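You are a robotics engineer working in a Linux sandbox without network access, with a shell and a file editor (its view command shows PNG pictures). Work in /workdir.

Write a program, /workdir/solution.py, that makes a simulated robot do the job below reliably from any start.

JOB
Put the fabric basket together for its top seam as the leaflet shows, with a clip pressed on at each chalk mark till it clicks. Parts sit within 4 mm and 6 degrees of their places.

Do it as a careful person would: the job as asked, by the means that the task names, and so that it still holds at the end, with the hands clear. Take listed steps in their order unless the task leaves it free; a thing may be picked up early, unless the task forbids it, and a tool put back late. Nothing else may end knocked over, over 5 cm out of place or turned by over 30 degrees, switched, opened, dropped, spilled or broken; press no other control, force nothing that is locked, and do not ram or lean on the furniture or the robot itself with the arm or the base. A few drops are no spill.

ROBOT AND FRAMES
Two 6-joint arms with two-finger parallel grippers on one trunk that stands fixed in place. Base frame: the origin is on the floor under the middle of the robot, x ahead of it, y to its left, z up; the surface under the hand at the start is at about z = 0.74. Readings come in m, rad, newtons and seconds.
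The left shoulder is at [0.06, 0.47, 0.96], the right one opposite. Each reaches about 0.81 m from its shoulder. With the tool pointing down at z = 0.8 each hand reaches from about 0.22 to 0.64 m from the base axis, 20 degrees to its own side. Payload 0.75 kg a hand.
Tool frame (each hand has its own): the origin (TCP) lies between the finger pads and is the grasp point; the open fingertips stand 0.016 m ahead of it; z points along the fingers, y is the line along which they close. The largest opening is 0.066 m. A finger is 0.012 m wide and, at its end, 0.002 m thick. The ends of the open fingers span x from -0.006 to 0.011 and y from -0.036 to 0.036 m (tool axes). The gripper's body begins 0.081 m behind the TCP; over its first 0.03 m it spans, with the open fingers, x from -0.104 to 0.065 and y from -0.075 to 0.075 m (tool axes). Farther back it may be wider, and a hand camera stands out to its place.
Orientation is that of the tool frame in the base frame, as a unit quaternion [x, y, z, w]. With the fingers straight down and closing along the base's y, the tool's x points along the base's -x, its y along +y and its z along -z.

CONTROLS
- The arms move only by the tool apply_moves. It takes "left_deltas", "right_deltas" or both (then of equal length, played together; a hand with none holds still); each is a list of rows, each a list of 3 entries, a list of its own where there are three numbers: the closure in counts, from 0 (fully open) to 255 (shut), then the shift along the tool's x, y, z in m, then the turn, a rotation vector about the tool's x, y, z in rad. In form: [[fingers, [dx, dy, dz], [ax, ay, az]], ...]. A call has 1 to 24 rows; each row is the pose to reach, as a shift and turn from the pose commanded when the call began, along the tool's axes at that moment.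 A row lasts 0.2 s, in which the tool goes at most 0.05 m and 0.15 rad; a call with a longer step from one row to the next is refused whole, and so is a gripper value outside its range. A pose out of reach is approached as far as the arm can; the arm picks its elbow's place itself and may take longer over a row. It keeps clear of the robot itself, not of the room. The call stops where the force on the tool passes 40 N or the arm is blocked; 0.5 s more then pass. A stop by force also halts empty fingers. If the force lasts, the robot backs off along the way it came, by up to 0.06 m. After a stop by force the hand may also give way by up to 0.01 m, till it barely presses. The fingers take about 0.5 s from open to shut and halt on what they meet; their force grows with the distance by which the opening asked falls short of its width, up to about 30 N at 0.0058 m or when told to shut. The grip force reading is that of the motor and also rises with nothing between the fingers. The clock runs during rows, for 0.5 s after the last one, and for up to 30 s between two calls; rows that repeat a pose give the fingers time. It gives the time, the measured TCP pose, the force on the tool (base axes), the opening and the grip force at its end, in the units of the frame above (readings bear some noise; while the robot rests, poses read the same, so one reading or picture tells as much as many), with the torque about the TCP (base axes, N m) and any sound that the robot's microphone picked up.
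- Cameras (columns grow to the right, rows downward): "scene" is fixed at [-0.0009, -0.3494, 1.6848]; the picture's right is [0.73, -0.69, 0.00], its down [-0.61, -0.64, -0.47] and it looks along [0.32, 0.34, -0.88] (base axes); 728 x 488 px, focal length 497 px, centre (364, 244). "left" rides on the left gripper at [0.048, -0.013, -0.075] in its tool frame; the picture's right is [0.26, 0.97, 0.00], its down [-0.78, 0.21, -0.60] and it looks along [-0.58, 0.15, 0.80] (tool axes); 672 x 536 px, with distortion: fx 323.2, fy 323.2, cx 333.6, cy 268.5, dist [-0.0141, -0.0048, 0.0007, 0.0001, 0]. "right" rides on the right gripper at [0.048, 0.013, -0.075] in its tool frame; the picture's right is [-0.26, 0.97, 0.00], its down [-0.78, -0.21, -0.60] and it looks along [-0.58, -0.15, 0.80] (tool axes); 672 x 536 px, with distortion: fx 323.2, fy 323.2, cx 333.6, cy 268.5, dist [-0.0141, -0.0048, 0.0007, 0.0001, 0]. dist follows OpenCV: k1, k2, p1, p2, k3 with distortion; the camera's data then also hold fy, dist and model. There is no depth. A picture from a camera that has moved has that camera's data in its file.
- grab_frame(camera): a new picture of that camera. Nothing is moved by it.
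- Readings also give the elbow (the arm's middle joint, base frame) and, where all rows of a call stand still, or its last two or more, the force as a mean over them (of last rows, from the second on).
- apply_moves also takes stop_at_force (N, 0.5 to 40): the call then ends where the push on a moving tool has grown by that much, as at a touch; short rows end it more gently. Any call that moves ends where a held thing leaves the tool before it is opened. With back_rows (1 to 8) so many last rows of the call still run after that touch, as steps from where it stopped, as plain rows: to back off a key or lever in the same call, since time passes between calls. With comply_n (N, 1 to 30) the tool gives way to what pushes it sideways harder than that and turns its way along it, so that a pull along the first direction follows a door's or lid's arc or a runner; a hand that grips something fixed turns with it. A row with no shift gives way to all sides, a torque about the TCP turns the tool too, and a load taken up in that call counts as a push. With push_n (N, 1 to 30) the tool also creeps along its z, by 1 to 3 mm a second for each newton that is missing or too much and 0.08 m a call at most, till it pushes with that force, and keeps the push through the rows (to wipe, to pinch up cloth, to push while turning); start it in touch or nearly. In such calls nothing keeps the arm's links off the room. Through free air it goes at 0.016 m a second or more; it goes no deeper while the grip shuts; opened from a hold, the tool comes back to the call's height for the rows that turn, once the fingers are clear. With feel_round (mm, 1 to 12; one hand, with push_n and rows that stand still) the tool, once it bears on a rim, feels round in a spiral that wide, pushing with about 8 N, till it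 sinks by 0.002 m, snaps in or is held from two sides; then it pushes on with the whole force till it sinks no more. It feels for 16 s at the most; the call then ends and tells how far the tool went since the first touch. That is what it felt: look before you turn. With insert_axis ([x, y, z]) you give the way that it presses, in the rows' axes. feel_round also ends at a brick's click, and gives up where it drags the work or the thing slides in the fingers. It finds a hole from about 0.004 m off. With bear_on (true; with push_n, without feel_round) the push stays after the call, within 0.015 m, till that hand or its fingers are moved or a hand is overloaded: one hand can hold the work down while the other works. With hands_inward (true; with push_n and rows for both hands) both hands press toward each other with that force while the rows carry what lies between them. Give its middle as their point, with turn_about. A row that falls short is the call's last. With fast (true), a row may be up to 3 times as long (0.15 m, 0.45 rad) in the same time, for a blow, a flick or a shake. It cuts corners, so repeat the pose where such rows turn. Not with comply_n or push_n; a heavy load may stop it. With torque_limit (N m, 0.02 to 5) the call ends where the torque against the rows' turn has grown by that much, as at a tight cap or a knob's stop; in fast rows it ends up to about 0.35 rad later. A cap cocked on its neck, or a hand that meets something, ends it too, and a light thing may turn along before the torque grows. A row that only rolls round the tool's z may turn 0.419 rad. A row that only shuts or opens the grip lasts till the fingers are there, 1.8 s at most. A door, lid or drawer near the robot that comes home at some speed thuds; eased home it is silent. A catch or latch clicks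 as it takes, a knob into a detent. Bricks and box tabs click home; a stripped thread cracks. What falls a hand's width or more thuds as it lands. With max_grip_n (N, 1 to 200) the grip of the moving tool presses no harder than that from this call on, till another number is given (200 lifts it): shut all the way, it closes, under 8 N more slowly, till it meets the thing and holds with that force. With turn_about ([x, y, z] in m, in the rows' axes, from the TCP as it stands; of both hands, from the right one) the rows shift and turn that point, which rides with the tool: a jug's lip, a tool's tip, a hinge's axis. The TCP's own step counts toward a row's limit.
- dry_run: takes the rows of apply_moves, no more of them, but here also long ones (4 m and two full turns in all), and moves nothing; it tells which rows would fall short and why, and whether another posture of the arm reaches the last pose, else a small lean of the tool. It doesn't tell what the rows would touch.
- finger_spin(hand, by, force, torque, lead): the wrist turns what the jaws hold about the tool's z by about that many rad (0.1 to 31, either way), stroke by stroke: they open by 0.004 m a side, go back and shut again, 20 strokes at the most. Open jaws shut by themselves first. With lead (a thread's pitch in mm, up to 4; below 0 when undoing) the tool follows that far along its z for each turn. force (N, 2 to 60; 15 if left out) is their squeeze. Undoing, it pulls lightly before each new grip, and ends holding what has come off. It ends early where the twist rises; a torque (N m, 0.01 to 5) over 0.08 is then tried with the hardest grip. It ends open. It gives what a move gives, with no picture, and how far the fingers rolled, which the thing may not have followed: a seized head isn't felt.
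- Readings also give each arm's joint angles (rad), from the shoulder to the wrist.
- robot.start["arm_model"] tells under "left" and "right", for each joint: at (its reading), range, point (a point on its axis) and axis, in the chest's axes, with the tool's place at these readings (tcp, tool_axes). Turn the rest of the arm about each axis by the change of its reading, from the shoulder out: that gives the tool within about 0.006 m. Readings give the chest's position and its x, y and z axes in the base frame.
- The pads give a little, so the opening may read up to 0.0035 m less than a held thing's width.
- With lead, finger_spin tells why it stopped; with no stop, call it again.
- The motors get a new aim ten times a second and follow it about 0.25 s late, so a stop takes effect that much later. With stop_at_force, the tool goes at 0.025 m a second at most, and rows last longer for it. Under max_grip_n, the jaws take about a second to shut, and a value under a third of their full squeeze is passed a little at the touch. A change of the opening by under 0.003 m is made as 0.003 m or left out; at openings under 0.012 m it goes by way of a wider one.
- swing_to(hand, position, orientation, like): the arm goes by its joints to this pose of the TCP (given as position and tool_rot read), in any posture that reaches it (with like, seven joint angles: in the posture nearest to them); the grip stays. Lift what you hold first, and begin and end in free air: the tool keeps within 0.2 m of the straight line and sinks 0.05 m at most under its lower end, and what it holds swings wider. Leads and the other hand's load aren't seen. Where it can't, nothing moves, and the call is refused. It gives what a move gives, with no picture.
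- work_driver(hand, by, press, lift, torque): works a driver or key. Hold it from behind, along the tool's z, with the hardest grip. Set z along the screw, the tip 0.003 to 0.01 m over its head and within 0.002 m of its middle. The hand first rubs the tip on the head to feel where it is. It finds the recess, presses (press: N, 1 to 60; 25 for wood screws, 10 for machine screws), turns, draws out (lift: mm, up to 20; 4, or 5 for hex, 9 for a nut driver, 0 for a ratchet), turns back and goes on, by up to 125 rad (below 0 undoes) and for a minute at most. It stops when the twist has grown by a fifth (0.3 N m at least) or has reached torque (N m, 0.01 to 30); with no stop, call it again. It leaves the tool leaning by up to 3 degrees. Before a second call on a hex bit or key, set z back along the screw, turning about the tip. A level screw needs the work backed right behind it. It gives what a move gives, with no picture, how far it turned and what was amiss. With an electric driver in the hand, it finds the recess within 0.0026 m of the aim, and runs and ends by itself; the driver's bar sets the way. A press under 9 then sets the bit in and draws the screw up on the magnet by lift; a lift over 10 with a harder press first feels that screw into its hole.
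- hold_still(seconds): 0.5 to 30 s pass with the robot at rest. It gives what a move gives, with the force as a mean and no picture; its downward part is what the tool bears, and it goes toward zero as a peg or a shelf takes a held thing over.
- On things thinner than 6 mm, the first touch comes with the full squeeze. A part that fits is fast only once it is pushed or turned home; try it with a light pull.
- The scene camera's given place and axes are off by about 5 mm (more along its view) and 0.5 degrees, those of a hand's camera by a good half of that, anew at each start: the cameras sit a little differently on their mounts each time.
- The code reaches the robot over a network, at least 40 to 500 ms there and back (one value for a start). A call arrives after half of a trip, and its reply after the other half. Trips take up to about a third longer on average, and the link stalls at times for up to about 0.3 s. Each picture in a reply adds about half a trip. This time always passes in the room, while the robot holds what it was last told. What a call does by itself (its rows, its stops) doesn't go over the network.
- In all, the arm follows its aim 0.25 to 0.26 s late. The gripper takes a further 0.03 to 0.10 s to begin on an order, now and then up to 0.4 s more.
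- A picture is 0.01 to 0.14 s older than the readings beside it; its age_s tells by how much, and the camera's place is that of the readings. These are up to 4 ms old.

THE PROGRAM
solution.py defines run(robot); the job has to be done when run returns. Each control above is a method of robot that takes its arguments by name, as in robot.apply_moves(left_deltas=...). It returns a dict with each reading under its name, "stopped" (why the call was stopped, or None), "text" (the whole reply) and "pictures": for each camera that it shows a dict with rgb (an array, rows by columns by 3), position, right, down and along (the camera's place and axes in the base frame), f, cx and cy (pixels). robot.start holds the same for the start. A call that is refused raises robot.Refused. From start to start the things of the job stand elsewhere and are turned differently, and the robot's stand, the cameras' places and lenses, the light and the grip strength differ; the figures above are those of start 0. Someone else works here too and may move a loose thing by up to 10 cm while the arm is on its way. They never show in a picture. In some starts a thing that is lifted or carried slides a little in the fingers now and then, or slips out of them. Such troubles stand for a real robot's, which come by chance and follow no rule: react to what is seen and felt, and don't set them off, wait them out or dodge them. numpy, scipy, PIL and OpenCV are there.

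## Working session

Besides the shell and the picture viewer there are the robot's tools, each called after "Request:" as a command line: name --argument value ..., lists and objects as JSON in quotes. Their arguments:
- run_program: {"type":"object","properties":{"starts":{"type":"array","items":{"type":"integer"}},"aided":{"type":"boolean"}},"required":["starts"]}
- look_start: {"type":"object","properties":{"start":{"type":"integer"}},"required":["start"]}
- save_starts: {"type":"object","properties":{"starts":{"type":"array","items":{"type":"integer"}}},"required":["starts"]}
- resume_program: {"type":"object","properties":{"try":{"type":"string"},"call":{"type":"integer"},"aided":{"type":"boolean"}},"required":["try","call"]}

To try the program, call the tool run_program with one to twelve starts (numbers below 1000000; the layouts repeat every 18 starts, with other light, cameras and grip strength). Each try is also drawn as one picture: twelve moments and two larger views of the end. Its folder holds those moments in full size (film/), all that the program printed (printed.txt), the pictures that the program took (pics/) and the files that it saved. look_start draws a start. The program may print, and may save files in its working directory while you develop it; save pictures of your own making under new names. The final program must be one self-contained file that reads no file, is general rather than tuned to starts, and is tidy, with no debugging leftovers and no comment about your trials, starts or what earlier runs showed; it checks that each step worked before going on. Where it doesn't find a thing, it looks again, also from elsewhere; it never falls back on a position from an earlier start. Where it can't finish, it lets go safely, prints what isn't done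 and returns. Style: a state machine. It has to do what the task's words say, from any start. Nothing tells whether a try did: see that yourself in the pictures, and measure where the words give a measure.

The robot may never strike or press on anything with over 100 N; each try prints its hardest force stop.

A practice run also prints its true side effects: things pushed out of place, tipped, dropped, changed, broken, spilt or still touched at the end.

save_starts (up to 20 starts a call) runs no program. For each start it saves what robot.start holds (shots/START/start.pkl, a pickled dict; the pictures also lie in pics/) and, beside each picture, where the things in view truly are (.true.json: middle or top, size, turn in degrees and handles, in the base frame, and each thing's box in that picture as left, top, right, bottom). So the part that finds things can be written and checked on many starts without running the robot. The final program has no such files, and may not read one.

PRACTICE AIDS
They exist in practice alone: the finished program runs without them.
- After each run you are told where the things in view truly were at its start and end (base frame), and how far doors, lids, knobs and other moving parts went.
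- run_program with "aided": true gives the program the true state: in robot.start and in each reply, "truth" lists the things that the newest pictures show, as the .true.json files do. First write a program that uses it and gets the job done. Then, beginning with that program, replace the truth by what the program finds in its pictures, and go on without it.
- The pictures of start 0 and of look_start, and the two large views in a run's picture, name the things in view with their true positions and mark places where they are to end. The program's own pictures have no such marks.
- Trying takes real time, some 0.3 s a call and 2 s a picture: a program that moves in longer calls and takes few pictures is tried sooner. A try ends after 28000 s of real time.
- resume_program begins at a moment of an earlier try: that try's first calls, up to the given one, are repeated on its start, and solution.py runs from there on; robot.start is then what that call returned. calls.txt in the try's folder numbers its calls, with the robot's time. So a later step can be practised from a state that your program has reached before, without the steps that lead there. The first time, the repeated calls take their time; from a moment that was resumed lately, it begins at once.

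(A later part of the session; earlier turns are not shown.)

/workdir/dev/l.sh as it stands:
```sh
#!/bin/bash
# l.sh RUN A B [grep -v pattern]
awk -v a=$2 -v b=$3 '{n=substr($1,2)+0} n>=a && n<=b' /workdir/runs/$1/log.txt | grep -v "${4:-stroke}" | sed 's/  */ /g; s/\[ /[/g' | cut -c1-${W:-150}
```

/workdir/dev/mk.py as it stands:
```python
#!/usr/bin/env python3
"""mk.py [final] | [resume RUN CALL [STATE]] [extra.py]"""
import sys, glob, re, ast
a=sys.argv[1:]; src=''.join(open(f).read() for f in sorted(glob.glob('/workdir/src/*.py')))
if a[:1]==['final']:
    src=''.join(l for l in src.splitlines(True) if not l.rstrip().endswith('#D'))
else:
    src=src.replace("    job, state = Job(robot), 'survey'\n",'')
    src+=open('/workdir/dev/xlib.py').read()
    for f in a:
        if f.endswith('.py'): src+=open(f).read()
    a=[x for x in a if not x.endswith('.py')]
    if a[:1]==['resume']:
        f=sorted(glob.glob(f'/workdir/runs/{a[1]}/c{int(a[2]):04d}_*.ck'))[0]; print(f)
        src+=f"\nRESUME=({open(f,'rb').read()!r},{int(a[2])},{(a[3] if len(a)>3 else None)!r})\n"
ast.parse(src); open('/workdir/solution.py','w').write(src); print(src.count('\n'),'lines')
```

View /workdir/v/a.png

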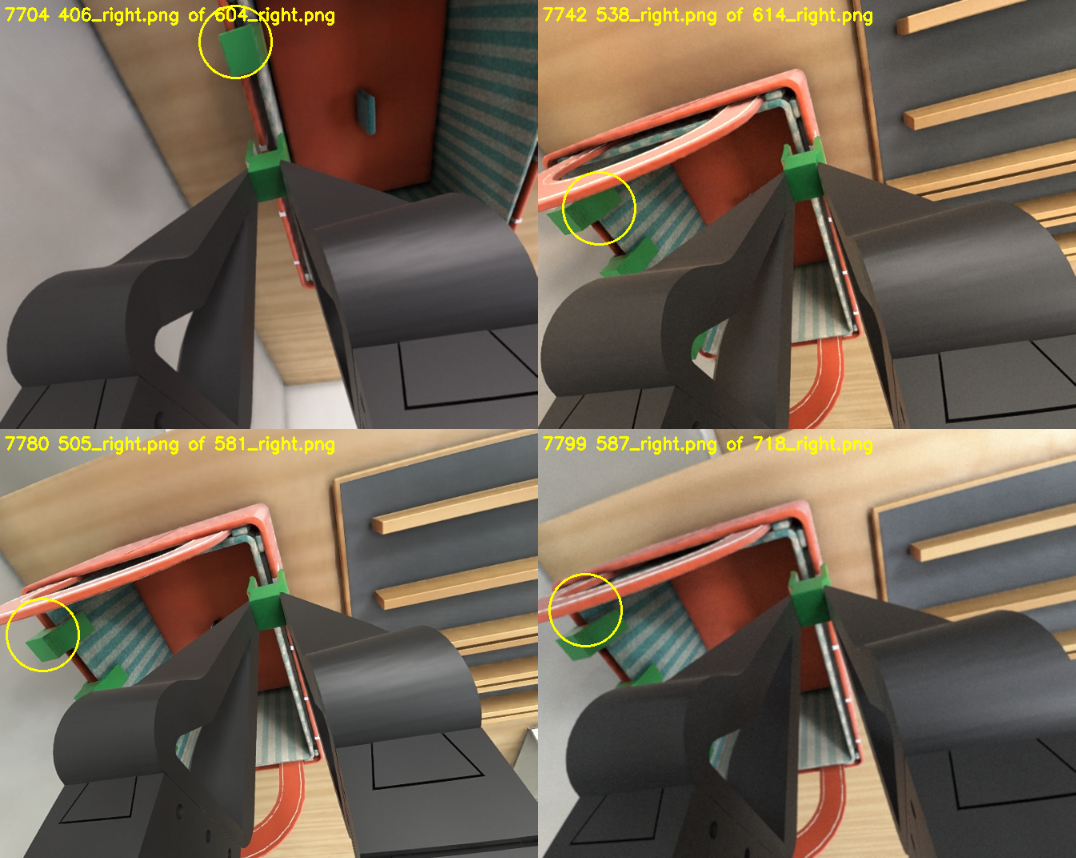

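Request:
run_program --starts '[7856,7875,7894,7913,7932,7951,31415,141428,271834,505014,864204,987660]'

```text
start 7856: the program ran to its end; ended at 1352 s after 590 calls; force stops 0; side effects: none; picture: runs/069_start7856/film.png
truly, at the start (base frame, m): basket shell middle [0.435, 0.094, 0.79], turned -72.0 degrees; striped lining middle [0.519, 0.454, 0.796], turned 77.0 degrees; base pad middle [0.331, 0.37, 0.765], turned -90.0 degrees; long stiffener middle [0.521, -0.148, 0.794], turned -90.0 degrees; short stiffener middle [0.522, -0.3, 0.777], turned -90.0 degrees; basket handle middle [0.419, -0.138, 0.8], turned -90.0 degrees; long stiffener middle [0.471, -0.148, 0.794], turned -90.0 degrees; short stiffener middle [0.472, -0.3, 0.777], turned -90.0 degrees; basket handle middle [0.419, -0.282, 0.8], turned -90.0 degrees; binding clip middle [0.379, -0.068, 0.764], turned 139.0 degrees; binding clip middle [0.343, -0.174, 0.764], turned 75.0 degrees; binding clip middle [0.359, -0.24, 0.769], turned -90.0 degrees; binding clip middle [0.393, -0.342, 0.764], turned 18.0 degrees; binding clip middle [0.248, -0.077, 0.756], turned -175.0 degrees; binding clip middle [0.282, -0.139, 0.764], turned -35.0 degrees; binding clip middle [0.282, -0.3, 0.764], turned -69.0 degrees
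truly, at the end (base frame, m): basket shell middle [0.48, -0.467, 0.79], turned -1.0 degrees; striped lining middle [0.479, -0.467, 0.792], turned 179.0 degrees; base pad middle [0.48, -0.466, 0.765], turned 178.0 degrees; long stiffener middle [0.478, -0.532, 0.79], turned 178.0 degrees; basket handle middle [0.389, -0.464, 0.854], turned -91.0 degrees; long stiffener middle [0.481, -0.402, 0.79], turned -1.0 degrees; basket handle middle [0.568, -0.47, 0.854], turned -91.0 degrees; binding clip middle [0.502, -0.403, 0.838], turned 179.0 degrees; binding clip middle [0.418, -0.4, 0.838], turned 179.0 degrees; binding clip middle [0.499, -0.533, 0.838], turned 178.0 degrees; binding clip middle [0.415, -0.531, 0.838], turned -2.0 degrees; binding clip middle [0.544, -0.404, 0.838], turned 178.0 degrees; binding clip middle [0.46, -0.401, 0.838], turned -2.0 degrees; binding clip middle [0.541, -0.534, 0.838], turned 178.0 degrees; binding clip middle [0.457, -0.532, 0.838], turned 178.0 degrees; basket parts board middle [0.407, 0.37, 0.744], turned -90.0 degrees

start 7875: the program ran to its end; ended at 968 s after 531 calls; force stops 0; side effects: none; picture: runs/069_start7875/film.png
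truly, at the start (base frame, m): basket shell middle [0.463, 0.027, 0.79], turned -116.0 degrees; striped lining middle [0.518, 0.317, 0.796], turned -95.0 degrees; base pad middle [0.369, 0.329, 0.765], turned -95.0 degrees; long stiffener middle [0.573, -0.198, 0.794], turned -90.0 degrees; short stiffener middle [0.572, -0.35, 0.777], turned -90.0 degrees; basket handle middle [0.469, -0.188, 0.8], turned -90.0 degrees; long stiffener middle [0.523, -0.198, 0.794], turned -90.0 degrees; short stiffener middle [0.522, -0.35, 0.777], turned -90.0 degrees; basket handle middle [0.469, -0.332, 0.8], turned -90.0 degrees; binding clip middle [0.443, -0.162, 0.764], turned 172.0 degrees; binding clip middle [0.39, -0.253, 0.764], turned -162.0 degrees; binding clip middle [0.409, -0.29, 0.769], turned -90.0 degrees; binding clip middle [0.394, -0.359, 0.764], turned -43.0 degrees; binding clip middle [0.291, -0.162, 0.756], turned -22.0 degrees; binding clip middle [0.299, -0.273, 0.756], turned 156.0 degrees; binding clip middle [0.368, -0.319, 0.764], turned -168.0 degrees
truly, at the end (base frame, m): basket shell middle [0.443, -0.517, 0.79], turned 179.0 degrees; striped lining middle [0.443, -0.517, 0.792], turned 179.0 degrees; base pad middle [0.441, -0.518, 0.765], turned -1.0 degrees; long stiffener middle [0.442, -0.583, 0.79], turned 178.0 degrees; short stiffener middle [0.353, -0.514, 0.773], turned -91.0 degrees; basket handle middle [0.352, -0.514, 0.854], turned -91.0 degrees; long stiffener middle [0.445, -0.453, 0.79], turned -1.0 degrees; basket handle middle [0.532, -0.519, 0.854], turned -91.0 degrees; binding clip middle [0.466, -0.453, 0.838], turned -1.0 degrees; binding clip middle [0.382, -0.451, 0.838], turned 179.0 degrees; binding clip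 middle [0.505, -0.584, 0.838], turned 179.0 degrees; binding clip middle [0.421, -0.582, 0.838], turned 179.0 degrees; binding clip middle [0.508, -0.454, 0.838], turned 179.0 degrees; binding clip middle [0.424, -0.452, 0.838], turned -1.0 degrees; binding clip middle [0.463, -0.583, 0.838], turned 179.0 degrees; binding clip middle [0.379, -0.581, 0.838], turned -2.0 degrees

start 7894: the program ran to its end; ended at 1032 s after 544 calls; force stops 0; side effects: none; picture: runs/069_start7894/film.png
truly, at the start (base frame, m): basket shell middle [0.45, 0.068, 0.79], turned -91.0 degrees; striped lining middle [0.532, 0.357, 0.796], turned -90.0 degrees; base pad middle [0.382, 0.355, 0.765], turned -90.0 degrees; long stiffener middle [0.573, -0.148, 0.794], turned -90.0 degrees; short stiffener middle [0.572, -0.3, 0.777], turned -90.0 degrees; basket handle middle [0.469, -0.138, 0.8], turned -90.0 degrees; long stiffener middle [0.523, -0.148, 0.794], turned -90.0 degrees; short stiffener middle [0.522, -0.3, 0.777], turned -90.0 degrees; basket handle middle [0.469, -0.282, 0.8], turned -90.0 degrees; binding clip middle [0.443, -0.105, 0.764], turned -166.0 degrees; binding clip middle [0.433, -0.154, 0.764], turned 112.0 degrees; binding clip middle [0.409, -0.24, 0.769], turned -90.0 degrees; binding clip middle [0.395, -0.345, 0.764], turned 13.0 degrees; binding clip middle [0.344, -0.072, 0.764], turned 3.0 degrees; binding clip middle [0.285, -0.149, 0.756], turned 101.0 degrees; binding clip middle [0.291, -0.276, 0.756], turned -72.0 degrees
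truly, at the end (base frame, m): basket shell middle [0.448, -0.472, 0.79], turned 179.0 degrees; striped lining middle [0.448, -0.471, 0.792], turned 180.0 degrees; base pad middle [0.447, -0.471, 0.765], turned 0.0 degrees; long stiffener middle [0.447, -0.536, 0.79], turned 0.0 degrees; basket handle middle [0.357, -0.471, 0.854], turned -90.0 degrees; long stiffener middle [0.449, -0.406, 0.79], turned 180.0 degrees; basket handle middle [0.537, -0.472, 0.854], turned -90.0 degrees; binding clip middle [0.47, -0.407, 0.838], turned 179.0 degrees; binding clip middle [0.386, -0.406, 0.838], turned 179.0 degrees; binding clip middle [0.469, -0.537, 0.838], turned 179.0 degrees; binding clip middle [0.385, -0.536, 0.838], turned -1.0 degrees; binding clip middle [0.512, -0.407, 0.838], turned -1.0 degrees; binding clip middle [0.428, -0.406, 0.838], turned 179.0 degrees; binding clip middle [0.511, -0.537, 0.838], turned -1.0 degrees; binding clip middle [0.427, -0.536, 0.838], turned -1.0 degrees; basket parts board middle [0.458, 0.356, 0.744], turned -90.0 degrees
Setback in check_insert: the pad sat too high

start 7913: the program ran to its end; ended at 1025 s after 529 calls; force stops 0; side effects: none; picture: runs/069_start7913/film.png
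truly, at the start (base frame, m): basket shell middle [0.435, 0.081, 0.79], turned -88.0 degrees; striped lining middle [0.47, 0.411, 0.796], turned -95.0 degrees; base pad middle [0.319, 0.368, 0.765], turned -90.0 degrees; long stiffener middle [0.523, -0.148, 0.794], turned -90.0 degrees; short stiffener middle [0.522, -0.3, 0.777], turned -90.0 degrees; basket handle middle [0.419, -0.138, 0.8], turned -90.0 degrees; long stiffener middle [0.473, -0.148, 0.794], turned -90.0 degrees; short stiffener middle [0.472, -0.3, 0.777], turned -90.0 degrees; basket handle middle [0.419, -0.282, 0.8], turned -90.0 degrees; binding clip middle [0.393, -0.052, 0.756], turned -82.0 degrees; binding clip middle [0.334, -0.207, 0.764], turned 110.0 degrees; binding clip middle [0.359, -0.24, 0.769], turned -90.0 degrees; binding clip middle [0.315, -0.275, 0.764], turned -136.0 degrees; binding clip middle [0.268, -0.043, 0.756], turned 0.0 degrees; binding clip middle [0.283, -0.175, 0.764], turned 117.0 degrees; binding clip middle [0.278, -0.237, 0.764], turned 10.0 degrees
truly, at the end (base frame, m): basket shell middle [0.455, -0.467, 0.79], turned 0.0 degrees; striped lining middle [0.455, -0.467, 0.792], turned 0.0 degrees; base pad middle [0.454, -0.466, 0.765], turned -179.0 degrees; long stiffener middle [0.455, -0.532, 0.79], turned -180.0 degrees; short stiffener middle [0.365, -0.467, 0.773], turned -90.0 degrees; basket handle middle [0.364, -0.467, 0.854], turned -90.0 degrees; long stiffener middle [0.455, -0.402, 0.79], turned 1.0 degrees; basket handle middle [0.544, -0.465, 0.854], turned -90.0 degrees; binding clip middle [0.476, -0.401, 0.838], turned 180.0 degrees; binding clip middle [0.392, -0.402, 0.838], turned -179.0 degrees; binding clip middle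 [0.434, -0.532, 0.838], turned 180.0 degrees; binding clip middle [0.392, -0.532, 0.838], turned 179.0 degrees; binding clip middle [0.518, -0.401, 0.838], turned 180.0 degrees; binding clip middle [0.434, -0.402, 0.838], turned 0.0 degrees; binding clip middle [0.518, -0.531, 0.838], turned -180.0 degrees; binding clip middle [0.476, -0.532, 0.838], turned 0.0 degrees

start 7932: the program ran to its end; ended at 1114 s after 579 calls; force stops 0; side effects: none; picture: runs/069_start7932/film.png
truly, at the start (base frame, m): basket shell middle [0.411, 0.062, 0.79], turned -94.0 degrees; striped lining middle [0.495, 0.444, 0.796], turned 87.0 degrees; base pad middle [0.325, 0.384, 0.765], turned -100.0 degrees; long stiffener middle [0.523, -0.148, 0.794], turned -90.0 degrees; short stiffener middle [0.522, -0.3, 0.777], turned -90.0 degrees; basket handle middle [0.419, -0.138, 0.8], turned -90.0 degrees; long stiffener middle [0.473, -0.148, 0.794], turned -90.0 degrees; short stiffener middle [0.472, -0.3, 0.777], turned -90.0 degrees; basket handle middle [0.419, -0.282, 0.8], turned -90.0 degrees; binding clip middle [0.443, -0.075, 0.764], turned -93.0 degrees; binding clip middle [0.359, -0.18, 0.769], turned -90.0 degrees; binding clip middle [0.359, -0.24, 0.769], turned -90.0 degrees; binding clip middle [0.386, -0.335, 0.764], turned -76.0 degrees; binding clip middle [0.222, -0.019, 0.749], turned -137.0 degrees; binding clip middle [0.283, -0.154, 0.764], turned -50.0 degrees; binding clip middle [0.325, -0.216, 0.764], turned 61.0 degrees
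truly, at the end (base frame, m): basket shell middle [0.458, -0.471, 0.79], turned 178.0 degrees; striped lining middle [0.459, -0.471, 0.792], turned -2.0 degrees; base pad middle [0.459, -0.472, 0.765], turned 178.0 degrees; long stiffener middle [0.457, -0.537, 0.79], turned 178.0 degrees; basket handle middle [0.367, -0.468, 0.854], turned -92.0 degrees; long stiffener middle [0.461, -0.407, 0.79], turned -2.0 degrees; basket handle middle [0.548, -0.474, 0.854], turned -92.0 degrees; binding clip middle [0.481, -0.407, 0.838], turned 178.0 degrees; binding clip middle [0.397, -0.404, 0.838], turned 178.0 degrees; binding clip middle [0.477, -0.537, 0.838], turned 178.0 degrees; binding clip middle [0.393, -0.534, 0.838], turned 178.0 degrees; binding clip middle [0.523, -0.408, 0.838], turned 178.0 degrees; binding clip middle [0.439, -0.406, 0.838], turned 178.0 degrees; binding clip middle [0.519, -0.538, 0.838], turned -2.0 degrees; binding clip middle [0.435, -0.536, 0.838], turned -2.0 degrees; basket parts board middle [0.4, 0.37, 0.744], turned -100.0 degrees
Setback in take_insert: the grip has missed

start 7951: the program ran to its end; ended at 1301 s after 639 calls; force stops 0; side effects: none; picture: runs/069_start7951/film.png
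truly, at the start (base frame, m): basket shell middle [0.445, 0.053, 0.79], turned -98.0 degrees; striped lining middle [0.557, 0.411, 0.796], turned 9.0 degrees; base pad middle [0.373, 0.385, 0.765], turned -96.0 degrees; long stiffener middle [0.573, -0.198, 0.794], turned -90.0 degrees; short stiffener middle [0.572, -0.35, 0.777], turned -90.0 degrees; basket handle middle [0.469, -0.188, 0.8], turned -90.0 degrees; long stiffener middle [0.523, -0.198, 0.794], turned -90.0 degrees; short stiffener middle [0.522, -0.35, 0.777], turned -90.0 degrees; basket handle middle [0.469, -0.332, 0.8], turned -90.0 degrees; binding clip middle [0.372, -0.136, 0.764], turned 142.0 degrees; binding clip middle [0.436, -0.202, 0.764], turned -77.0 degrees; binding clip middle [0.409, -0.29, 0.769], turned -90.0 degrees; binding clip middle [0.349, -0.443, 0.747], turned -76.0 degrees; binding clip middle [0.328, -0.127, 0.764], turned -141.0 degrees; binding clip middle [0.325, -0.242, 0.764], turned 32.0 degrees; binding clip middle [0.288, -0.312, 0.749], turned -86.0 degrees
truly, at the end (base frame, m): basket shell middle [0.518, -0.525, 0.79], turned 178.0 degrees; striped lining middle [0.517, -0.525, 0.792], turned 177.0 degrees; base pad middle [0.516, -0.525, 0.765], turned -3.0 degrees; long stiffener middle [0.514, -0.59, 0.79], turned 178.0 degrees; short stiffener middle [0.427, -0.52, 0.773], turned -92.0 degrees; basket handle middle [0.427, -0.52, 0.854], turned -92.0 degrees; long stiffener middle [0.52, -0.46, 0.79], turned -2.0 degrees; basket handle middle [0.606, -0.53, 0.854], turned -92.0 degrees; binding clip middle [0.499, -0.46, 0.838], turned -3.0 degrees; binding clip middle [0.578, -0.593, 0.838], turned 177.0 degrees; binding clip middle [0.536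, -0.591, 0.838], turned 177.0 degrees; binding clip middle [0.452, -0.588, 0.838], turned -2.0 degrees; binding clip middle [0.541, -0.461, 0.838], turned 177.0 degrees; binding clip middle [0.457, -0.458, 0.838], turned -2.0 degrees; binding clip middle [0.583, -0.463, 0.838], turned -3.0 degrees; binding clip middle [0.494, -0.59, 0.838], turned 177.0 degrees
Setback in take_clip: the arm has fallen short

start 31415: the program ran to its end; ended at 1377 s after 634 calls; force stops 0; side effects: none; picture: runs/069_start31415/film.png
truly, at the start (base frame, m): basket shell middle [0.488, 0.072, 0.79], turned -96.0 degrees; striped lining middle [0.579, 0.353, 0.796], turned -70.0 degrees; base pad middle [0.415, 0.352, 0.765], turned -89.0 degrees; long stiffener middle [0.623, -0.148, 0.794], turned -90.0 degrees; short stiffener middle [0.622, -0.3, 0.777], turned -90.0 degrees; basket handle middle [0.519, -0.138, 0.8], turned -90.0 degrees; long stiffener middle [0.573, -0.148, 0.794], turned -90.0 degrees; short stiffener middle [0.572, -0.3, 0.777], turned -90.0 degrees; basket handle middle [0.519, -0.282, 0.8], turned -90.0 degrees; binding clip middle [0.419, -0.041, 0.749], turned -8.0 degrees; binding clip middle [0.415, -0.158, 0.764], turned 161.0 degrees; binding clip middle [0.459, -0.24, 0.769], turned -90.0 degrees; binding clip middle [0.4, -0.346, 0.764], turned 162.0 degrees; binding clip middle [0.344, -0.044, 0.756], turned -108.0 degrees; binding clip middle [0.339, -0.182, 0.756], turned 92.0 degrees; binding clip middle [0.38, -0.206, 0.764], turned -1.0 degrees
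truly, at the end (base frame, m): basket shell middle [0.435, -0.47, 0.79], turned 179.0 degrees; striped lining middle [0.435, -0.47, 0.792], turned 180.0 degrees; base pad middle [0.434, -0.471, 0.765], turned 180.0 degrees; long stiffener middle [0.434, -0.535, 0.79], turned 0.0 degrees; short stiffener middle [0.345, -0.471, 0.773], turned -90.0 degrees; basket handle middle [0.346, -0.47, 0.854], turned 90.0 degrees; long stiffener middle [0.435, -0.406, 0.79], turned 0.0 degrees; basket handle middle [0.526, -0.471, 0.854], turned -91.0 degrees; binding clip middle [0.457, -0.406, 0.838], turned 0.0 degrees; binding clip middle [0.415, -0.405, 0.838], turned 0.0 degrees; binding clip middle [0.455, -0.536, 0.838], turned 179.0 degrees; binding clip middle [0.371, -0.535, 0.838], turned 179.0 degrees; binding clip middle [0.499, -0.406, 0.838], turned 179.0 degrees; binding clip middle [0.373, -0.405, 0.838], turned -1.0 degrees; binding clip middle [0.497, -0.536, 0.838], turned 180.0 degrees; binding clip middle [0.413, -0.535, 0.838], turned 179.0 degrees
Setback in lower_sheet: the handle has missed its gap

start 141428: the program ran to its end; ended at 1315 s after 602 calls; force stops 0; side effects: none; picture: runs/069_start141428/film.png
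truly, at the start (base frame, m): basket shell middle [0.48, 0.038, 0.79], turned -73.0 degrees; striped lining middle [0.566, 0.418, 0.796], turned 138.0 degrees; base pad middle [0.379, 0.324, 0.765], turned -88.0 degrees; long stiffener middle [0.573, -0.198, 0.794], turned -90.0 degrees; short stiffener middle [0.572, -0.35, 0.777], turned -90.0 degrees; basket handle middle [0.469, -0.188, 0.8], turned -90.0 degrees; long stiffener middle [0.523, -0.198, 0.794], turned -90.0 degrees; short stiffener middle [0.522, -0.35, 0.777], turned -90.0 degrees; basket handle middle [0.469, -0.332, 0.8], turned -90.0 degrees; binding clip middle [0.38, -0.143, 0.764], turned -95.0 degrees; binding clip middle [0.409, -0.23, 0.769], turned -90.0 degrees; binding clip middle [0.409, -0.29, 0.769], turned -90.0 degrees; binding clip middle [0.375, -0.361, 0.764], turned 151.0 degrees; binding clip middle [0.322, -0.127, 0.764], turned 158.0 degrees; binding clip middle [0.319, -0.228, 0.764], turned -168.0 degrees; binding clip middle [0.292, -0.294, 0.749], turned -92.0 degrees
truly, at the end (base frame, m): basket shell middle [0.449, -0.52, 0.79], turned 1.0 degrees; striped lining middle [0.449, -0.52, 0.792], turned -179.0 degrees; base pad middle [0.45, -0.519, 0.765], turned 1.0 degrees; long stiffener middle [0.45, -0.586, 0.79], turned -179.0 degrees; short stiffener middle [0.359, -0.521, 0.773], turned -89.0 degrees; basket handle middle [0.358, -0.521, 0.854], turned -89.0 degrees; long stiffener middle [0.448, -0.456, 0.79], turned 1.0 degrees; basket handle middle [0.538, -0.519, 0.854], turned -89.0 degrees; binding clip middle [0.469, -0.455, 0.838], turned -179.0 degrees; binding clip middle [0.385, -0.456, 0.838], turned -179.0 degrees; binding clip middle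 [0.471, -0.585, 0.838], turned -180.0 degrees; binding clip middle [0.429, -0.586, 0.838], turned 1.0 degrees; binding clip middle [0.511, -0.454, 0.838], turned 0.0 degrees; binding clip middle [0.427, -0.456, 0.838], turned -179.0 degrees; binding clip middle [0.513, -0.585, 0.838], turned -179.0 degrees; binding clip middle [0.387, -0.586, 0.838], turned -180.0 degrees

start 271834: the program ran to its end; ended at 518 s after 226 calls; force stops 0; side effects: none; picture: runs/069_start271834/film.png
truly, at the start (base frame, m): basket shell middle [0.485, 0.013, 0.79], turned -77.0 degrees; striped lining middle [0.531, 0.32, 0.796], turned -90.0 degrees; base pad middle [0.366, 0.41, 0.765], turned -67.0 degrees; long stiffener middle [0.573, -0.198, 0.794], turned -90.0 degrees; short stiffener middle [0.572, -0.35, 0.777], turned -90.0 degrees; basket handle middle [0.469, -0.188, 0.8], turned -90.0 degrees; long stiffener middle [0.523, -0.198, 0.794], turned -90.0 degrees; short stiffener middle [0.522, -0.35, 0.777], turned -90.0 degrees; basket handle middle [0.469, -0.332, 0.8], turned -90.0 degrees; binding clip middle [0.431, -0.179, 0.764], turned 59.0 degrees; binding clip middle [0.379, -0.242, 0.764], turned 93.0 degrees; binding clip middle [0.409, -0.29, 0.769], turned -90.0 degrees; binding clip middle [0.409, -0.35, 0.769], turned -90.0 degrees; binding clip middle [0.304, -0.037, 0.749], turned -170.0 degrees; binding clip middle [0.324, -0.259, 0.764], turned 151.0 degrees; binding clip middle [0.316, -0.326, 0.764], turned 172.0 degrees
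truly, at the end (base frame, m): basket shell middle [0.448, -0.519, 0.79], turned -1.0 degrees; striped lining middle [0.449, -0.519, 0.792], turned -1.0 degrees; base pad middle [0.448, -0.518, 0.765], turned 179.0 degrees; long stiffener middle [0.603, -0.252, 0.781], turned -99.0 degrees; short stiffener middle [0.571, -0.35, 0.777], turned -90.0 degrees; basket handle middle [0.468, -0.188, 0.8], turned -90.0 degrees; long stiffener middle [0.451, -0.454, 0.79], turned -1.0 degrees; short stiffener middle [0.522, -0.35, 0.777], turned -90.0 degrees; basket handle middle [0.469, -0.332, 0.8], turned -90.0 degrees; binding clip middle [0.43, -0.179, 0.764], turned 59.0 degrees; binding clip middle [0.379, -0.242, 0.764], turned 93.0 degrees; binding clip middle [0.409, -0.29, 0.769], turned -90.0 degrees; binding clip middle [0.409, -0.35, 0.769], turned -90.0 degrees; binding clip middle [0.304, -0.037, 0.749], turned -170.0 degrees; binding clip middle [0.324, -0.259, 0.764], turned 151.0 degrees; binding clip middle [0.276, -0.322, 0.756], turned -152.0 degrees
Setback in put_sheet: stopped in row 5 (right hand): the held thing left the tool; the commanded pose is now the measured one
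Setback in take_sheet: the long stiffener is not in its slot
Setback in take_sheet: the long stiffener is not in its slot
Setback in take_sheet: the long stiffener is not in its slot
Setback in take_sheet: the long stiffener is not in its slot
Setback in take_sheet: the long stiffener is not in its slot
Setback in take_sheet: the long stiffener is not in its slot
Setback in take_sheet: the long stiffener is not in its slot
Setback in take_sheet: the long stiffener is not in its slot
Not done: long stiffener, short stiffener, short stiffener, handle, handle, clip, clip, clip, clip, clip, clip, clip, clip

start 505014: the program ran to its end; ended at 1565 s after 678 calls; force stops 0; side effects: none; picture: runs/069_start505014/film.png
truly, at the start (base frame, m): basket shell middle [0.507, 0.08, 0.79], turned -90.0 degrees; striped lining middle [0.582, 0.353, 0.796], turned -88.0 degrees; base pad middle [0.415, 0.32, 0.765], turned -88.0 degrees; long stiffener middle [0.623, -0.148, 0.794], turned -90.0 degrees; short stiffener middle [0.622, -0.3, 0.777], turned -90.0 degrees; basket handle middle [0.519, -0.138, 0.8], turned -90.0 degrees; long stiffener middle [0.573, -0.148, 0.794], turned -90.0 degrees; short stiffener middle [0.572, -0.3, 0.777], turned -90.0 degrees; basket handle middle [0.519, -0.282, 0.8], turned -90.0 degrees; binding clip middle [0.48, -0.132, 0.764], turned -97.0 degrees; binding clip middle [0.459, -0.24, 0.769], turned -90.0 degrees; binding clip middle [0.436, -0.31, 0.764], turned 20.0 degrees; binding clip middle [0.43, -0.019, 0.748], turned 3.0 degrees; binding clip middle [0.343, -0.172, 0.749], turned -60.0 degrees; binding clip middle [0.366, -0.219, 0.764], turned 135.0 degrees; binding clip middle [0.34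, -0.281, 0.756], turned 42.0 degrees
truly, at the end (base frame, m): basket shell middle [0.44, -0.469, 0.79], turned 179.0 degrees; striped lining middle [0.44, -0.469, 0.792], turned 179.0 degrees; base pad middle [0.44, -0.468, 0.765], turned 179.0 degrees; long stiffener middle [0.439, -0.534, 0.79], turned -1.0 degrees; basket handle middle [0.35, -0.466, 0.854], turned 89.0 degrees; long stiffener middle [0.441, -0.404, 0.79], turned -1.0 degrees; basket handle middle [0.53, -0.469, 0.854], turned -91.0 degrees; binding clip middle [0.505, -0.405, 0.838], turned 179.0 degrees; binding clip middle [0.421, -0.403, 0.838], turned 179.0 degrees; binding clip middle [0.46, -0.534, 0.838], turned 179.0 degrees; binding clip middle [0.376, -0.533, 0.838], turned -2.0 degrees; binding clip middle [0.463, -0.404, 0.838], turned -1.0 degrees; binding clip middle [0.379, -0.403, 0.838], turned 179.0 degrees; binding clip middle [0.502, -0.535, 0.838], turned -1.0 degrees; binding clip middle [0.418, -0.534, 0.838], turned -1.0 degrees; basket parts board middle [0.508, 0.351, 0.744], turned -88.0 degrees

start 864204: the program ran to its end; ended at 1400 s after 669 calls; force stops 0; side effects: none; picture: runs/069_start864204/film.png
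truly, at the start (base frame, m): basket shell middle [0.507, 0.08, 0.79], turned -90.0 degrees; striped lining middle [0.583, 0.353, 0.796], turned -88.0 degrees; base pad middle [0.415, 0.32, 0.765], turned -88.0 degrees; long stiffener middle [0.623, -0.148, 0.794], turned -90.0 degrees; short stiffener middle [0.622, -0.3, 0.777], turned -90.0 degrees; basket handle middle [0.519, -0.138, 0.8], turned -90.0 degrees; long stiffener middle [0.573, -0.148, 0.794], turned -90.0 degrees; short stiffener middle [0.572, -0.3, 0.777], turned -90.0 degrees; basket handle middle [0.519, -0.282, 0.8], turned -90.0 degrees; binding clip middle [0.48, -0.132, 0.764], turned -98.0 degrees; binding clip middle [0.459, -0.24, 0.769], turned -90.0 degrees; binding clip middle [0.436, -0.31, 0.764], turned 20.0 degrees; binding clip middle [0.43, -0.019, 0.748], turned 3.0 degrees; binding clip middle [0.343, -0.172, 0.749], turned -60.0 degrees; binding clip middle [0.366, -0.219, 0.764], turned 135.0 degrees; binding clip middle [0.34, -0.281, 0.756], turned 41.0 degrees
truly, at the end (base frame, m): basket shell middle [0.436, -0.466, 0.79], turned 179.0 degrees; striped lining middle [0.435, -0.466, 0.792], turned 179.0 degrees; base pad middle [0.434, -0.465, 0.765], turned 179.0 degrees; long stiffener middle [0.435, -0.532, 0.79], turned -1.0 degrees; basket handle middle [0.345, -0.463, 0.854], turned 89.0 degrees; long stiffener middle [0.438, -0.401, 0.79], turned -1.0 degrees; basket handle middle [0.527, -0.467, 0.854], turned -91.0 degrees; binding clip middle [0.5, -0.402, 0.838], turned 179.0 degrees; binding clip middle [0.416, -0.401, 0.838], turned 178.0 degrees; binding clip middle [0.455, -0.532, 0.838], turned 179.0 degrees; binding clip middle [0.371, -0.53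, 0.838], turned -1.0 degrees; binding clip middle [0.458, -0.401, 0.838], turned -1.0 degrees; binding clip middle [0.374, -0.4, 0.838], turned 179.0 degrees; binding clip middle [0.497, -0.533, 0.838], turned -1.0 degrees; binding clip middle [0.413, -0.531, 0.838], turned -1.0 degrees; basket parts board middle [0.509, 0.351, 0.744], turned -88.0 degrees

start 987660: the program ran to its end; ended at 1341 s after 641 calls; force stops 1, the hardest at 40 N; side effects: none; picture: runs/069_start987660/film.png
truly, at the start (base frame, m): basket shell middle [0.435, 0.065, 0.79], turned -92.0 degrees; striped lining middle [0.47, 0.367, 0.796], turned -99.0 degrees; base pad middle [0.321, 0.39, 0.765], turned -99.0 degrees; long stiffener middle [0.523, -0.148, 0.794], turned -90.0 degrees; short stiffener middle [0.522, -0.3, 0.777], turned -90.0 degrees; basket handle middle [0.419, -0.138, 0.8], turned -90.0 degrees; long stiffener middle [0.473, -0.148, 0.794], turned -90.0 degrees; short stiffener middle [0.472, -0.3, 0.777], turned -90.0 degrees; basket handle middle [0.419, -0.282, 0.8], turned -90.0 degrees; binding clip middle [0.325, 0.012, 0.749], turned -173.0 degrees; binding clip middle [0.335, -0.157, 0.764], turned 87.0 degrees; binding clip middle [0.359, -0.24, 0.769], turned -90.0 degrees; binding clip middle [0.367, -0.354, 0.764], turned 47.0 degrees; binding clip middle [0.245, -0.09, 0.756], turned -21.0 degrees; binding clip middle [0.25, -0.223, 0.756], turned 94.0 degrees; binding clip middle [0.279, -0.244, 0.764], turned -5.0 degrees
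truly, at the end (base frame, m): basket shell middle [0.456, -0.471, 0.79], turned -178.0 degrees; striped lining middle [0.457, -0.471, 0.792], turned -179.0 degrees; base pad middle [0.456, -0.472, 0.765], turned -178.0 degrees; long stiffener middle [0.459, -0.536, 0.79], turned -179.0 degrees; short stiffener middle [0.366, -0.472, 0.773], turned -89.0 degrees; basket handle middle [0.368, -0.473, 0.854], turned -89.0 degrees; long stiffener middle [0.456, -0.406, 0.79], turned 2.0 degrees; basket handle middle [0.547, -0.468, 0.854], turned -88.0 degrees; binding clip middle [0.476, -0.406, 0.838], turned 2.0 degrees; binding clip middle [0.392, -0.408, 0.838], turned -179.0 degrees; binding clip middle [0.437, -0.537, 0.838], turned -179.0 degrees; binding clip middle [0.518, -0.404, 0.838], turned 1.0 degrees; binding clip middle [0.434, -0.407, 0.838], turned 1.0 degrees; binding clip middle [0.521, -0.535, 0.838], turned 2.0 degrees; binding clip middle [0.479, -0.536, 0.838], turned -179.0 degrees; basket parts board middle [0.396, 0.378, 0.744], turned -99.0 degrees
Setback in take_clip: stopped in row 7 (right hand): the force on the tool passed its limit at 40 N (the readings are from after the stop); the commanded pose is now the measured one
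```

```bash
cd /workdir; r=runs/069_start271834; sed -n 172,226p $r/calls.txt | awk '{printf "%s:%s:%s ", $1,$2,$4}'; echo; ls $r/film | tr '\n' ' '; ls $r/pics | grep png | sort -n | tail -n 22 | tr '\n' ' '; python3 - <<'E'
import cv2,glob,numpy as np
r='runs/069_start271834'
fs=sorted(glob.glob(r+'/film/*.png')); im=cv2.imread(fs[-1]); print(im.shape)
ps=sorted(glob.glob(r+'/pics/*right.png'),key=lambda f:int(f.split('/')[-1].split('_')[0]))
ims=[im]+[cv2.imread(p) for p in ps[-4:-1]]
ims=[cv2.resize(i,(640,500)) for i in ims]
cv2.imwrite('v/a.png',np.vstack([np.hstack(ims[:2]),np.hstack(ims[2:])]))
E
```

```text
172:420.0:grab_frame 173:422.0:apply_moves 174:425.4:apply_moves 175:427.7:apply_moves 176:430.6:apply_moves 177:432.8:apply_moves 178:435.1:apply_moves 179:436.4:apply_moves 180:438.0:apply_moves 181:439.7:apply_moves 182:441.2:apply_moves 183:444.6:apply_moves 184:444.9:grab_frame 185:447.8:apply_moves 186:448.2:grab_frame 187:450.3:apply_moves 188:452.6:apply_moves 189:453.1:grab_frame 190:456.2:apply_moves 191:456.6:grab_frame 192:458.7:apply_moves 193:461.7:apply_moves 194:462.1:grab_frame 195:464.6:apply_moves 196:465.0:grab_frame 197:467.2:apply_moves 198:469.5:apply_moves 199:469.9:grab_frame 200:472.6:apply_moves 201:473.0:grab_frame 202:475.2:apply_moves 203:477.6:apply_moves 204:478.0:grab_frame 205:481.1:apply_moves 206:481.5:grab_frame 207:483.6:apply_moves 208:486.3:apply_moves 209:486.7:grab_frame 210:489.2:apply_moves 211:489.6:grab_frame 212:491.8:apply_moves 213:494.2:apply_moves 214:494.6:grab_frame 215:497.4:apply_moves 216:497.8:grab_frame 217:499.8:apply_moves 218:502.2:apply_moves 219:502.7:grab_frame 220:505.8:apply_moves 221:506.2:grab_frame 222:508.3:apply_moves 223:509.6:apply_moves 224:511.3:apply_moves 225:513.1:apply_moves 226:518.1:apply_moves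 
00_0s.png 01_28s.png 02_52s.png 03_76s.png 04_105s.png 05_140s.png 06_164s.png 07_210s.png 08_268s.png 09_344s.png 10_425s.png 11_518s.png 176_right.png 189_right.png 192_right.png 194_right.png 202_right.png 210_right.png 223_right.png 225_right.png 229_right.png 231_right.png 234_right.png 236_right.png 239_right.png 242_right.png 245_right.png 247_right.png 250_right.png 252_right.png 255_right.png 257_right.png 261_right.png 263_right.png (400, 640, 3)
```

View /workdir/v/a.png

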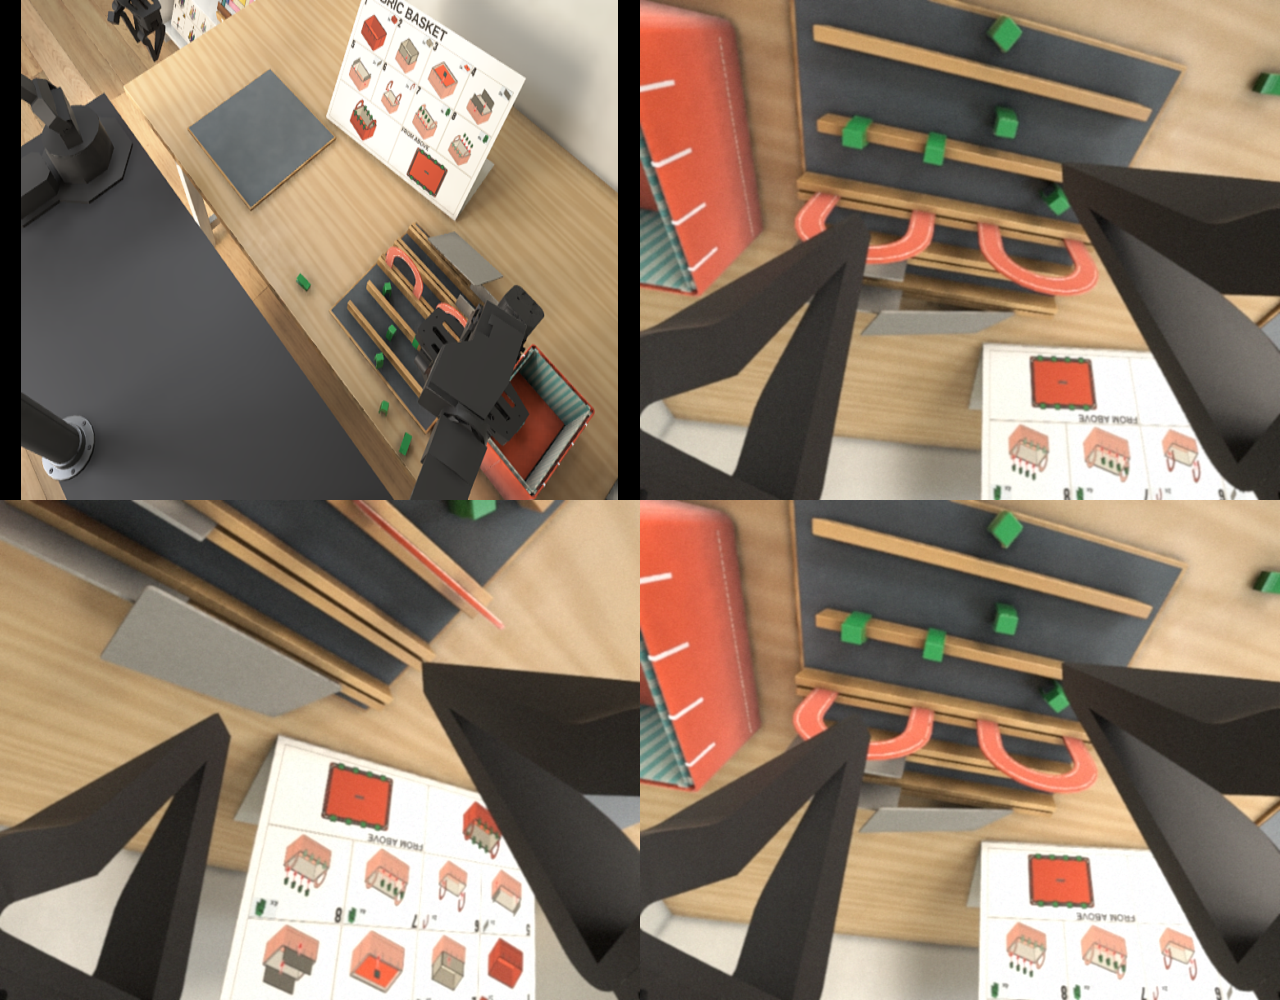

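```bash
cd /workdir && python3 dev/mk.py
```

```text
2326 lines
```

Request:
run_program --starts '[271834,987660]' --aided true

```text
start 271834: the program ran to its end; ended at 1397 s after 625 calls; force stops 0; side effects: none; picture: runs/070_start271834/film.png
truly, at the start (base frame, m): basket shell middle [0.485, 0.013, 0.79], turned -77.0 degrees; striped lining middle [0.531, 0.32, 0.796], turned -90.0 degrees; base pad middle [0.366, 0.41, 0.765], turned -67.0 degrees; long stiffener middle [0.573, -0.198, 0.794], turned -90.0 degrees; short stiffener middle [0.572, -0.35, 0.777], turned -90.0 degrees; basket handle middle [0.469, -0.188, 0.8], turned -90.0 degrees; long stiffener middle [0.523, -0.198, 0.794], turned -90.0 degrees; short stiffener middle [0.522, -0.35, 0.777], turned -90.0 degrees; basket handle middle [0.469, -0.332, 0.8], turned -90.0 degrees; binding clip middle [0.431, -0.179, 0.764], turned 59.0 degrees; binding clip middle [0.379, -0.242, 0.764], turned 93.0 degrees; binding clip middle [0.409, -0.29, 0.769], turned -90.0 degrees; binding clip middle [0.409, -0.35, 0.769], turned -90.0 degrees; binding clip middle [0.304, -0.037, 0.749], turned -170.0 degrees; binding clip middle [0.324, -0.259, 0.764], turned 151.0 degrees; binding clip middle [0.316, -0.326, 0.764], turned 172.0 degrees
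truly, at the end (base frame, m): basket shell middle [0.451, -0.517, 0.79], turned -2.0 degrees; striped lining middle [0.451, -0.516, 0.792], turned -2.0 degrees; base pad middle [0.45, -0.515, 0.765], turned 178.0 degrees; long stiffener middle [0.449, -0.582, 0.79], turned 178.0 degrees; short stiffener middle [0.361, -0.513, 0.773], turned -92.0 degrees; basket handle middle [0.362, -0.512, 0.854], turned -92.0 degrees; long stiffener middle [0.453, -0.452, 0.79], turned -2.0 degrees; basket handle middle [0.541, -0.519, 0.854], turned -92.0 degrees; binding clip middle [0.474, -0.452, 0.838], turned -2.0 degrees; binding clip middle [0.39, -0.45, 0.838], turned -2.0 degrees; binding clip middle [0.47, -0.583, 0.838], turned 178.0 degrees; binding clip middle [0.386, -0.58, 0.838], turned 178.0 degrees; binding clip middle [0.516, -0.454, 0.838], turned 178.0 degrees; binding clip middle [0.432, -0.451, 0.838], turned -3.0 degrees; binding clip middle [0.512, -0.584, 0.838], turned 178.0 degrees; binding clip middle [0.428, -0.581, 0.838], turned -2.0 degrees

start 987660: the program ran to its end; ended at 1103 s after 561 calls; force stops 0; side effects: none; picture: runs/070_start987660/film.png
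truly, at the start (base frame, m): basket shell middle [0.435, 0.065, 0.79], turned -92.0 degrees; striped lining middle [0.47, 0.367, 0.796], turned -99.0 degrees; base pad middle [0.321, 0.39, 0.765], turned -99.0 degrees; long stiffener middle [0.523, -0.148, 0.794], turned -90.0 degrees; short stiffener middle [0.522, -0.3, 0.777], turned -90.0 degrees; basket handle middle [0.419, -0.138, 0.8], turned -90.0 degrees; long stiffener middle [0.473, -0.148, 0.794], turned -90.0 degrees; short stiffener middle [0.472, -0.3, 0.777], turned -90.0 degrees; basket handle middle [0.419, -0.282, 0.8], turned -90.0 degrees; binding clip middle [0.325, 0.012, 0.749], turned -173.0 degrees; binding clip middle [0.335, -0.157, 0.764], turned 87.0 degrees; binding clip middle [0.359, -0.24, 0.769], turned -90.0 degrees; binding clip middle [0.367, -0.354, 0.764], turned 47.0 degrees; binding clip middle [0.245, -0.09, 0.756], turned -21.0 degrees; binding clip middle [0.25, -0.223, 0.756], turned 94.0 degrees; binding clip middle [0.279, -0.244, 0.764], turned -5.0 degrees
truly, at the end (base frame, m): basket shell middle [0.454, -0.469, 0.79], turned -180.0 degrees; striped lining middle [0.454, -0.469, 0.792], turned -180.0 degrees; base pad middle [0.453, -0.47, 0.765], turned 1.0 degrees; long stiffener middle [0.455, -0.534, 0.79], turned -180.0 degrees; short stiffener middle [0.364, -0.469, 0.773], turned -89.0 degrees; basket handle middle [0.363, -0.469, 0.854], turned -90.0 degrees; long stiffener middle [0.453, -0.404, 0.79], turned 0.0 degrees; basket handle middle [0.543, -0.467, 0.854], turned -90.0 degrees; binding clip middle [0.516, -0.403, 0.838], turned 180.0 degrees; binding clip middle [0.432, -0.404, 0.838], turned 0.0 degrees; binding clip middle [0.475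, -0.534, 0.838], turned -180.0 degrees; binding clip middle [0.474, -0.404, 0.838], turned 180.0 degrees; binding clip middle [0.39, -0.404, 0.838], turned -180.0 degrees; binding clip middle [0.517, -0.533, 0.838], turned -180.0 degrees; binding clip middle [0.433, -0.534, 0.838], turned 180.0 degrees; basket parts board middle [0.396, 0.378, 0.744], turned -99.0 degrees
```

```bash
cd /workdir && cp keep/final_068.py solution.py; grep -n "STATE take_sheet" runs/070_start271834/log.txt | head -3; W=150 dev/l.sh 070_start271834 135 200 "TRUE\|step" | grep -A7 "  sheet\| sheet" | grep "sheet\|grasp\|lifted\|in hand\|stroke" | head -30; echo; grep -h -A6 "grasp \[-\?[0-9.]* *0\. *89\." runs/06[257]_start*/log.txt | grep "in hand" | sed 's/.*rot \[//; s/\]//' | awk '{print int($2+100.5)-100}' | sort -n | uniq -c | tr '\n' ';'; echo; python3 - <<'E'
import numpy as np
L=[l.split() for l in open('/workdir/runs/069_start987660/calls.txt') if l[0].isdigit()]
print(len(L), L[300])
s=''.join('g' if l[3]=='grab_frame' else 'm' if l[3]=='apply_moves' else 'S' for l in L)
for i in range(300,len(s),100): print(i+1,s[i:i+100])
E
cat runs/069_start987660/printed.txt | cut -c1-200; ls runs/069_start987660
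```

```text
133:[136] STATE take_sheet t=334
167:[166] STATE take_sheet t=397
212:[205] STATE take_sheet t=477
[139] sheet 0.88 65 [-0.59 0.77 0.68] rot [0.28 -0.01 0.07]
[142] stroke [-0.45 0.48 -0.11] [0.67 -5.02 0.91]
[143] grasp [41. 0. 89.] rot [180. -0. 0.] [-0.78 0.95 -3.61] rot [-0.45 -0.12 -0.08] 0.0015
[144] lifted [-1.32 0.32 -7.82] [2.4 1.8 -4.2]
[144] STATE put_sheet t=357
[147] in hand 0.97 64 [1.15 -0.19 0.3 ] rot [-0.22 -0.49 -0.09]
[148] stroke [-0.58 2.09 0.43] [-6.74 -8.34 -2.88]
[168] sheet 0.81 92 [-0.16 0.03 -0.14] rot [-0.09 -0.01 -0.07]
[171] stroke [1.47 -0.81 -0.38] [-8.33 -2.91 -2.38]
[172] stroke [-0.83 0.38 0.04] [7.14 -3.75 2.54]
[173] stroke [0.06 0.22 0.16] [-0.02 0.17 2.95]
[174] grasp [41. 0. 89.] rot [180. -0. 0.] [-0.37 -0.9 -3.06] rot [0.23 -0.09 -0.19] 0.0015
[175] lifted [-0.36 -0.46 -7.63] [2.2 1.3 -3.5]
[175] STATE put_sheet t=419

      1 -8;      2 -5;      2 -4;      3 -3;      2 -2;      2 -1;     53 0;      6 1;      1 13;
641 ['301', '607.3', 's', 'grab_frame']
301 gmgmmmmmmgmmmmmgmgmgmgmgmgmgmgmgmgmgmgmmgmmmmgmmmmmgmgmmmmgmmmmmmgmmmgmgmmmmmmmmgmgmmmgmmmmmgmgmmmmm
401 mmmgmgmmmmgmmmmmgmmgmmmmmmmmgmgmmmgmmmmgmmmgmmmgmmgmmmmmmmmgmgmmmmmgmmmmgmmgmgmmmmmmmmgmgmmmmmgmmmmg
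501 mmmgmmmmmmmmgmgmmmgmmmmmmmmmmmgmgmmmmgmmmmmmmmmmmmgmgmmmmgmmmmmgmgmmmmmmmmgmmgmmmmgmmmmmmmmmmmmgmgmm
601 mmgmmmmmmmmmmmmmgmgmmmmgmmmmmgmgmmmmmmmmm
Setback in take_clip: stopped in row 7 (right hand): the force on the tool passed its limit at 40 N (the readings are from after the stop); the commanded pose is now the measured one
calls.txt
film
film.png
pics
printed.txt
solution.py
```

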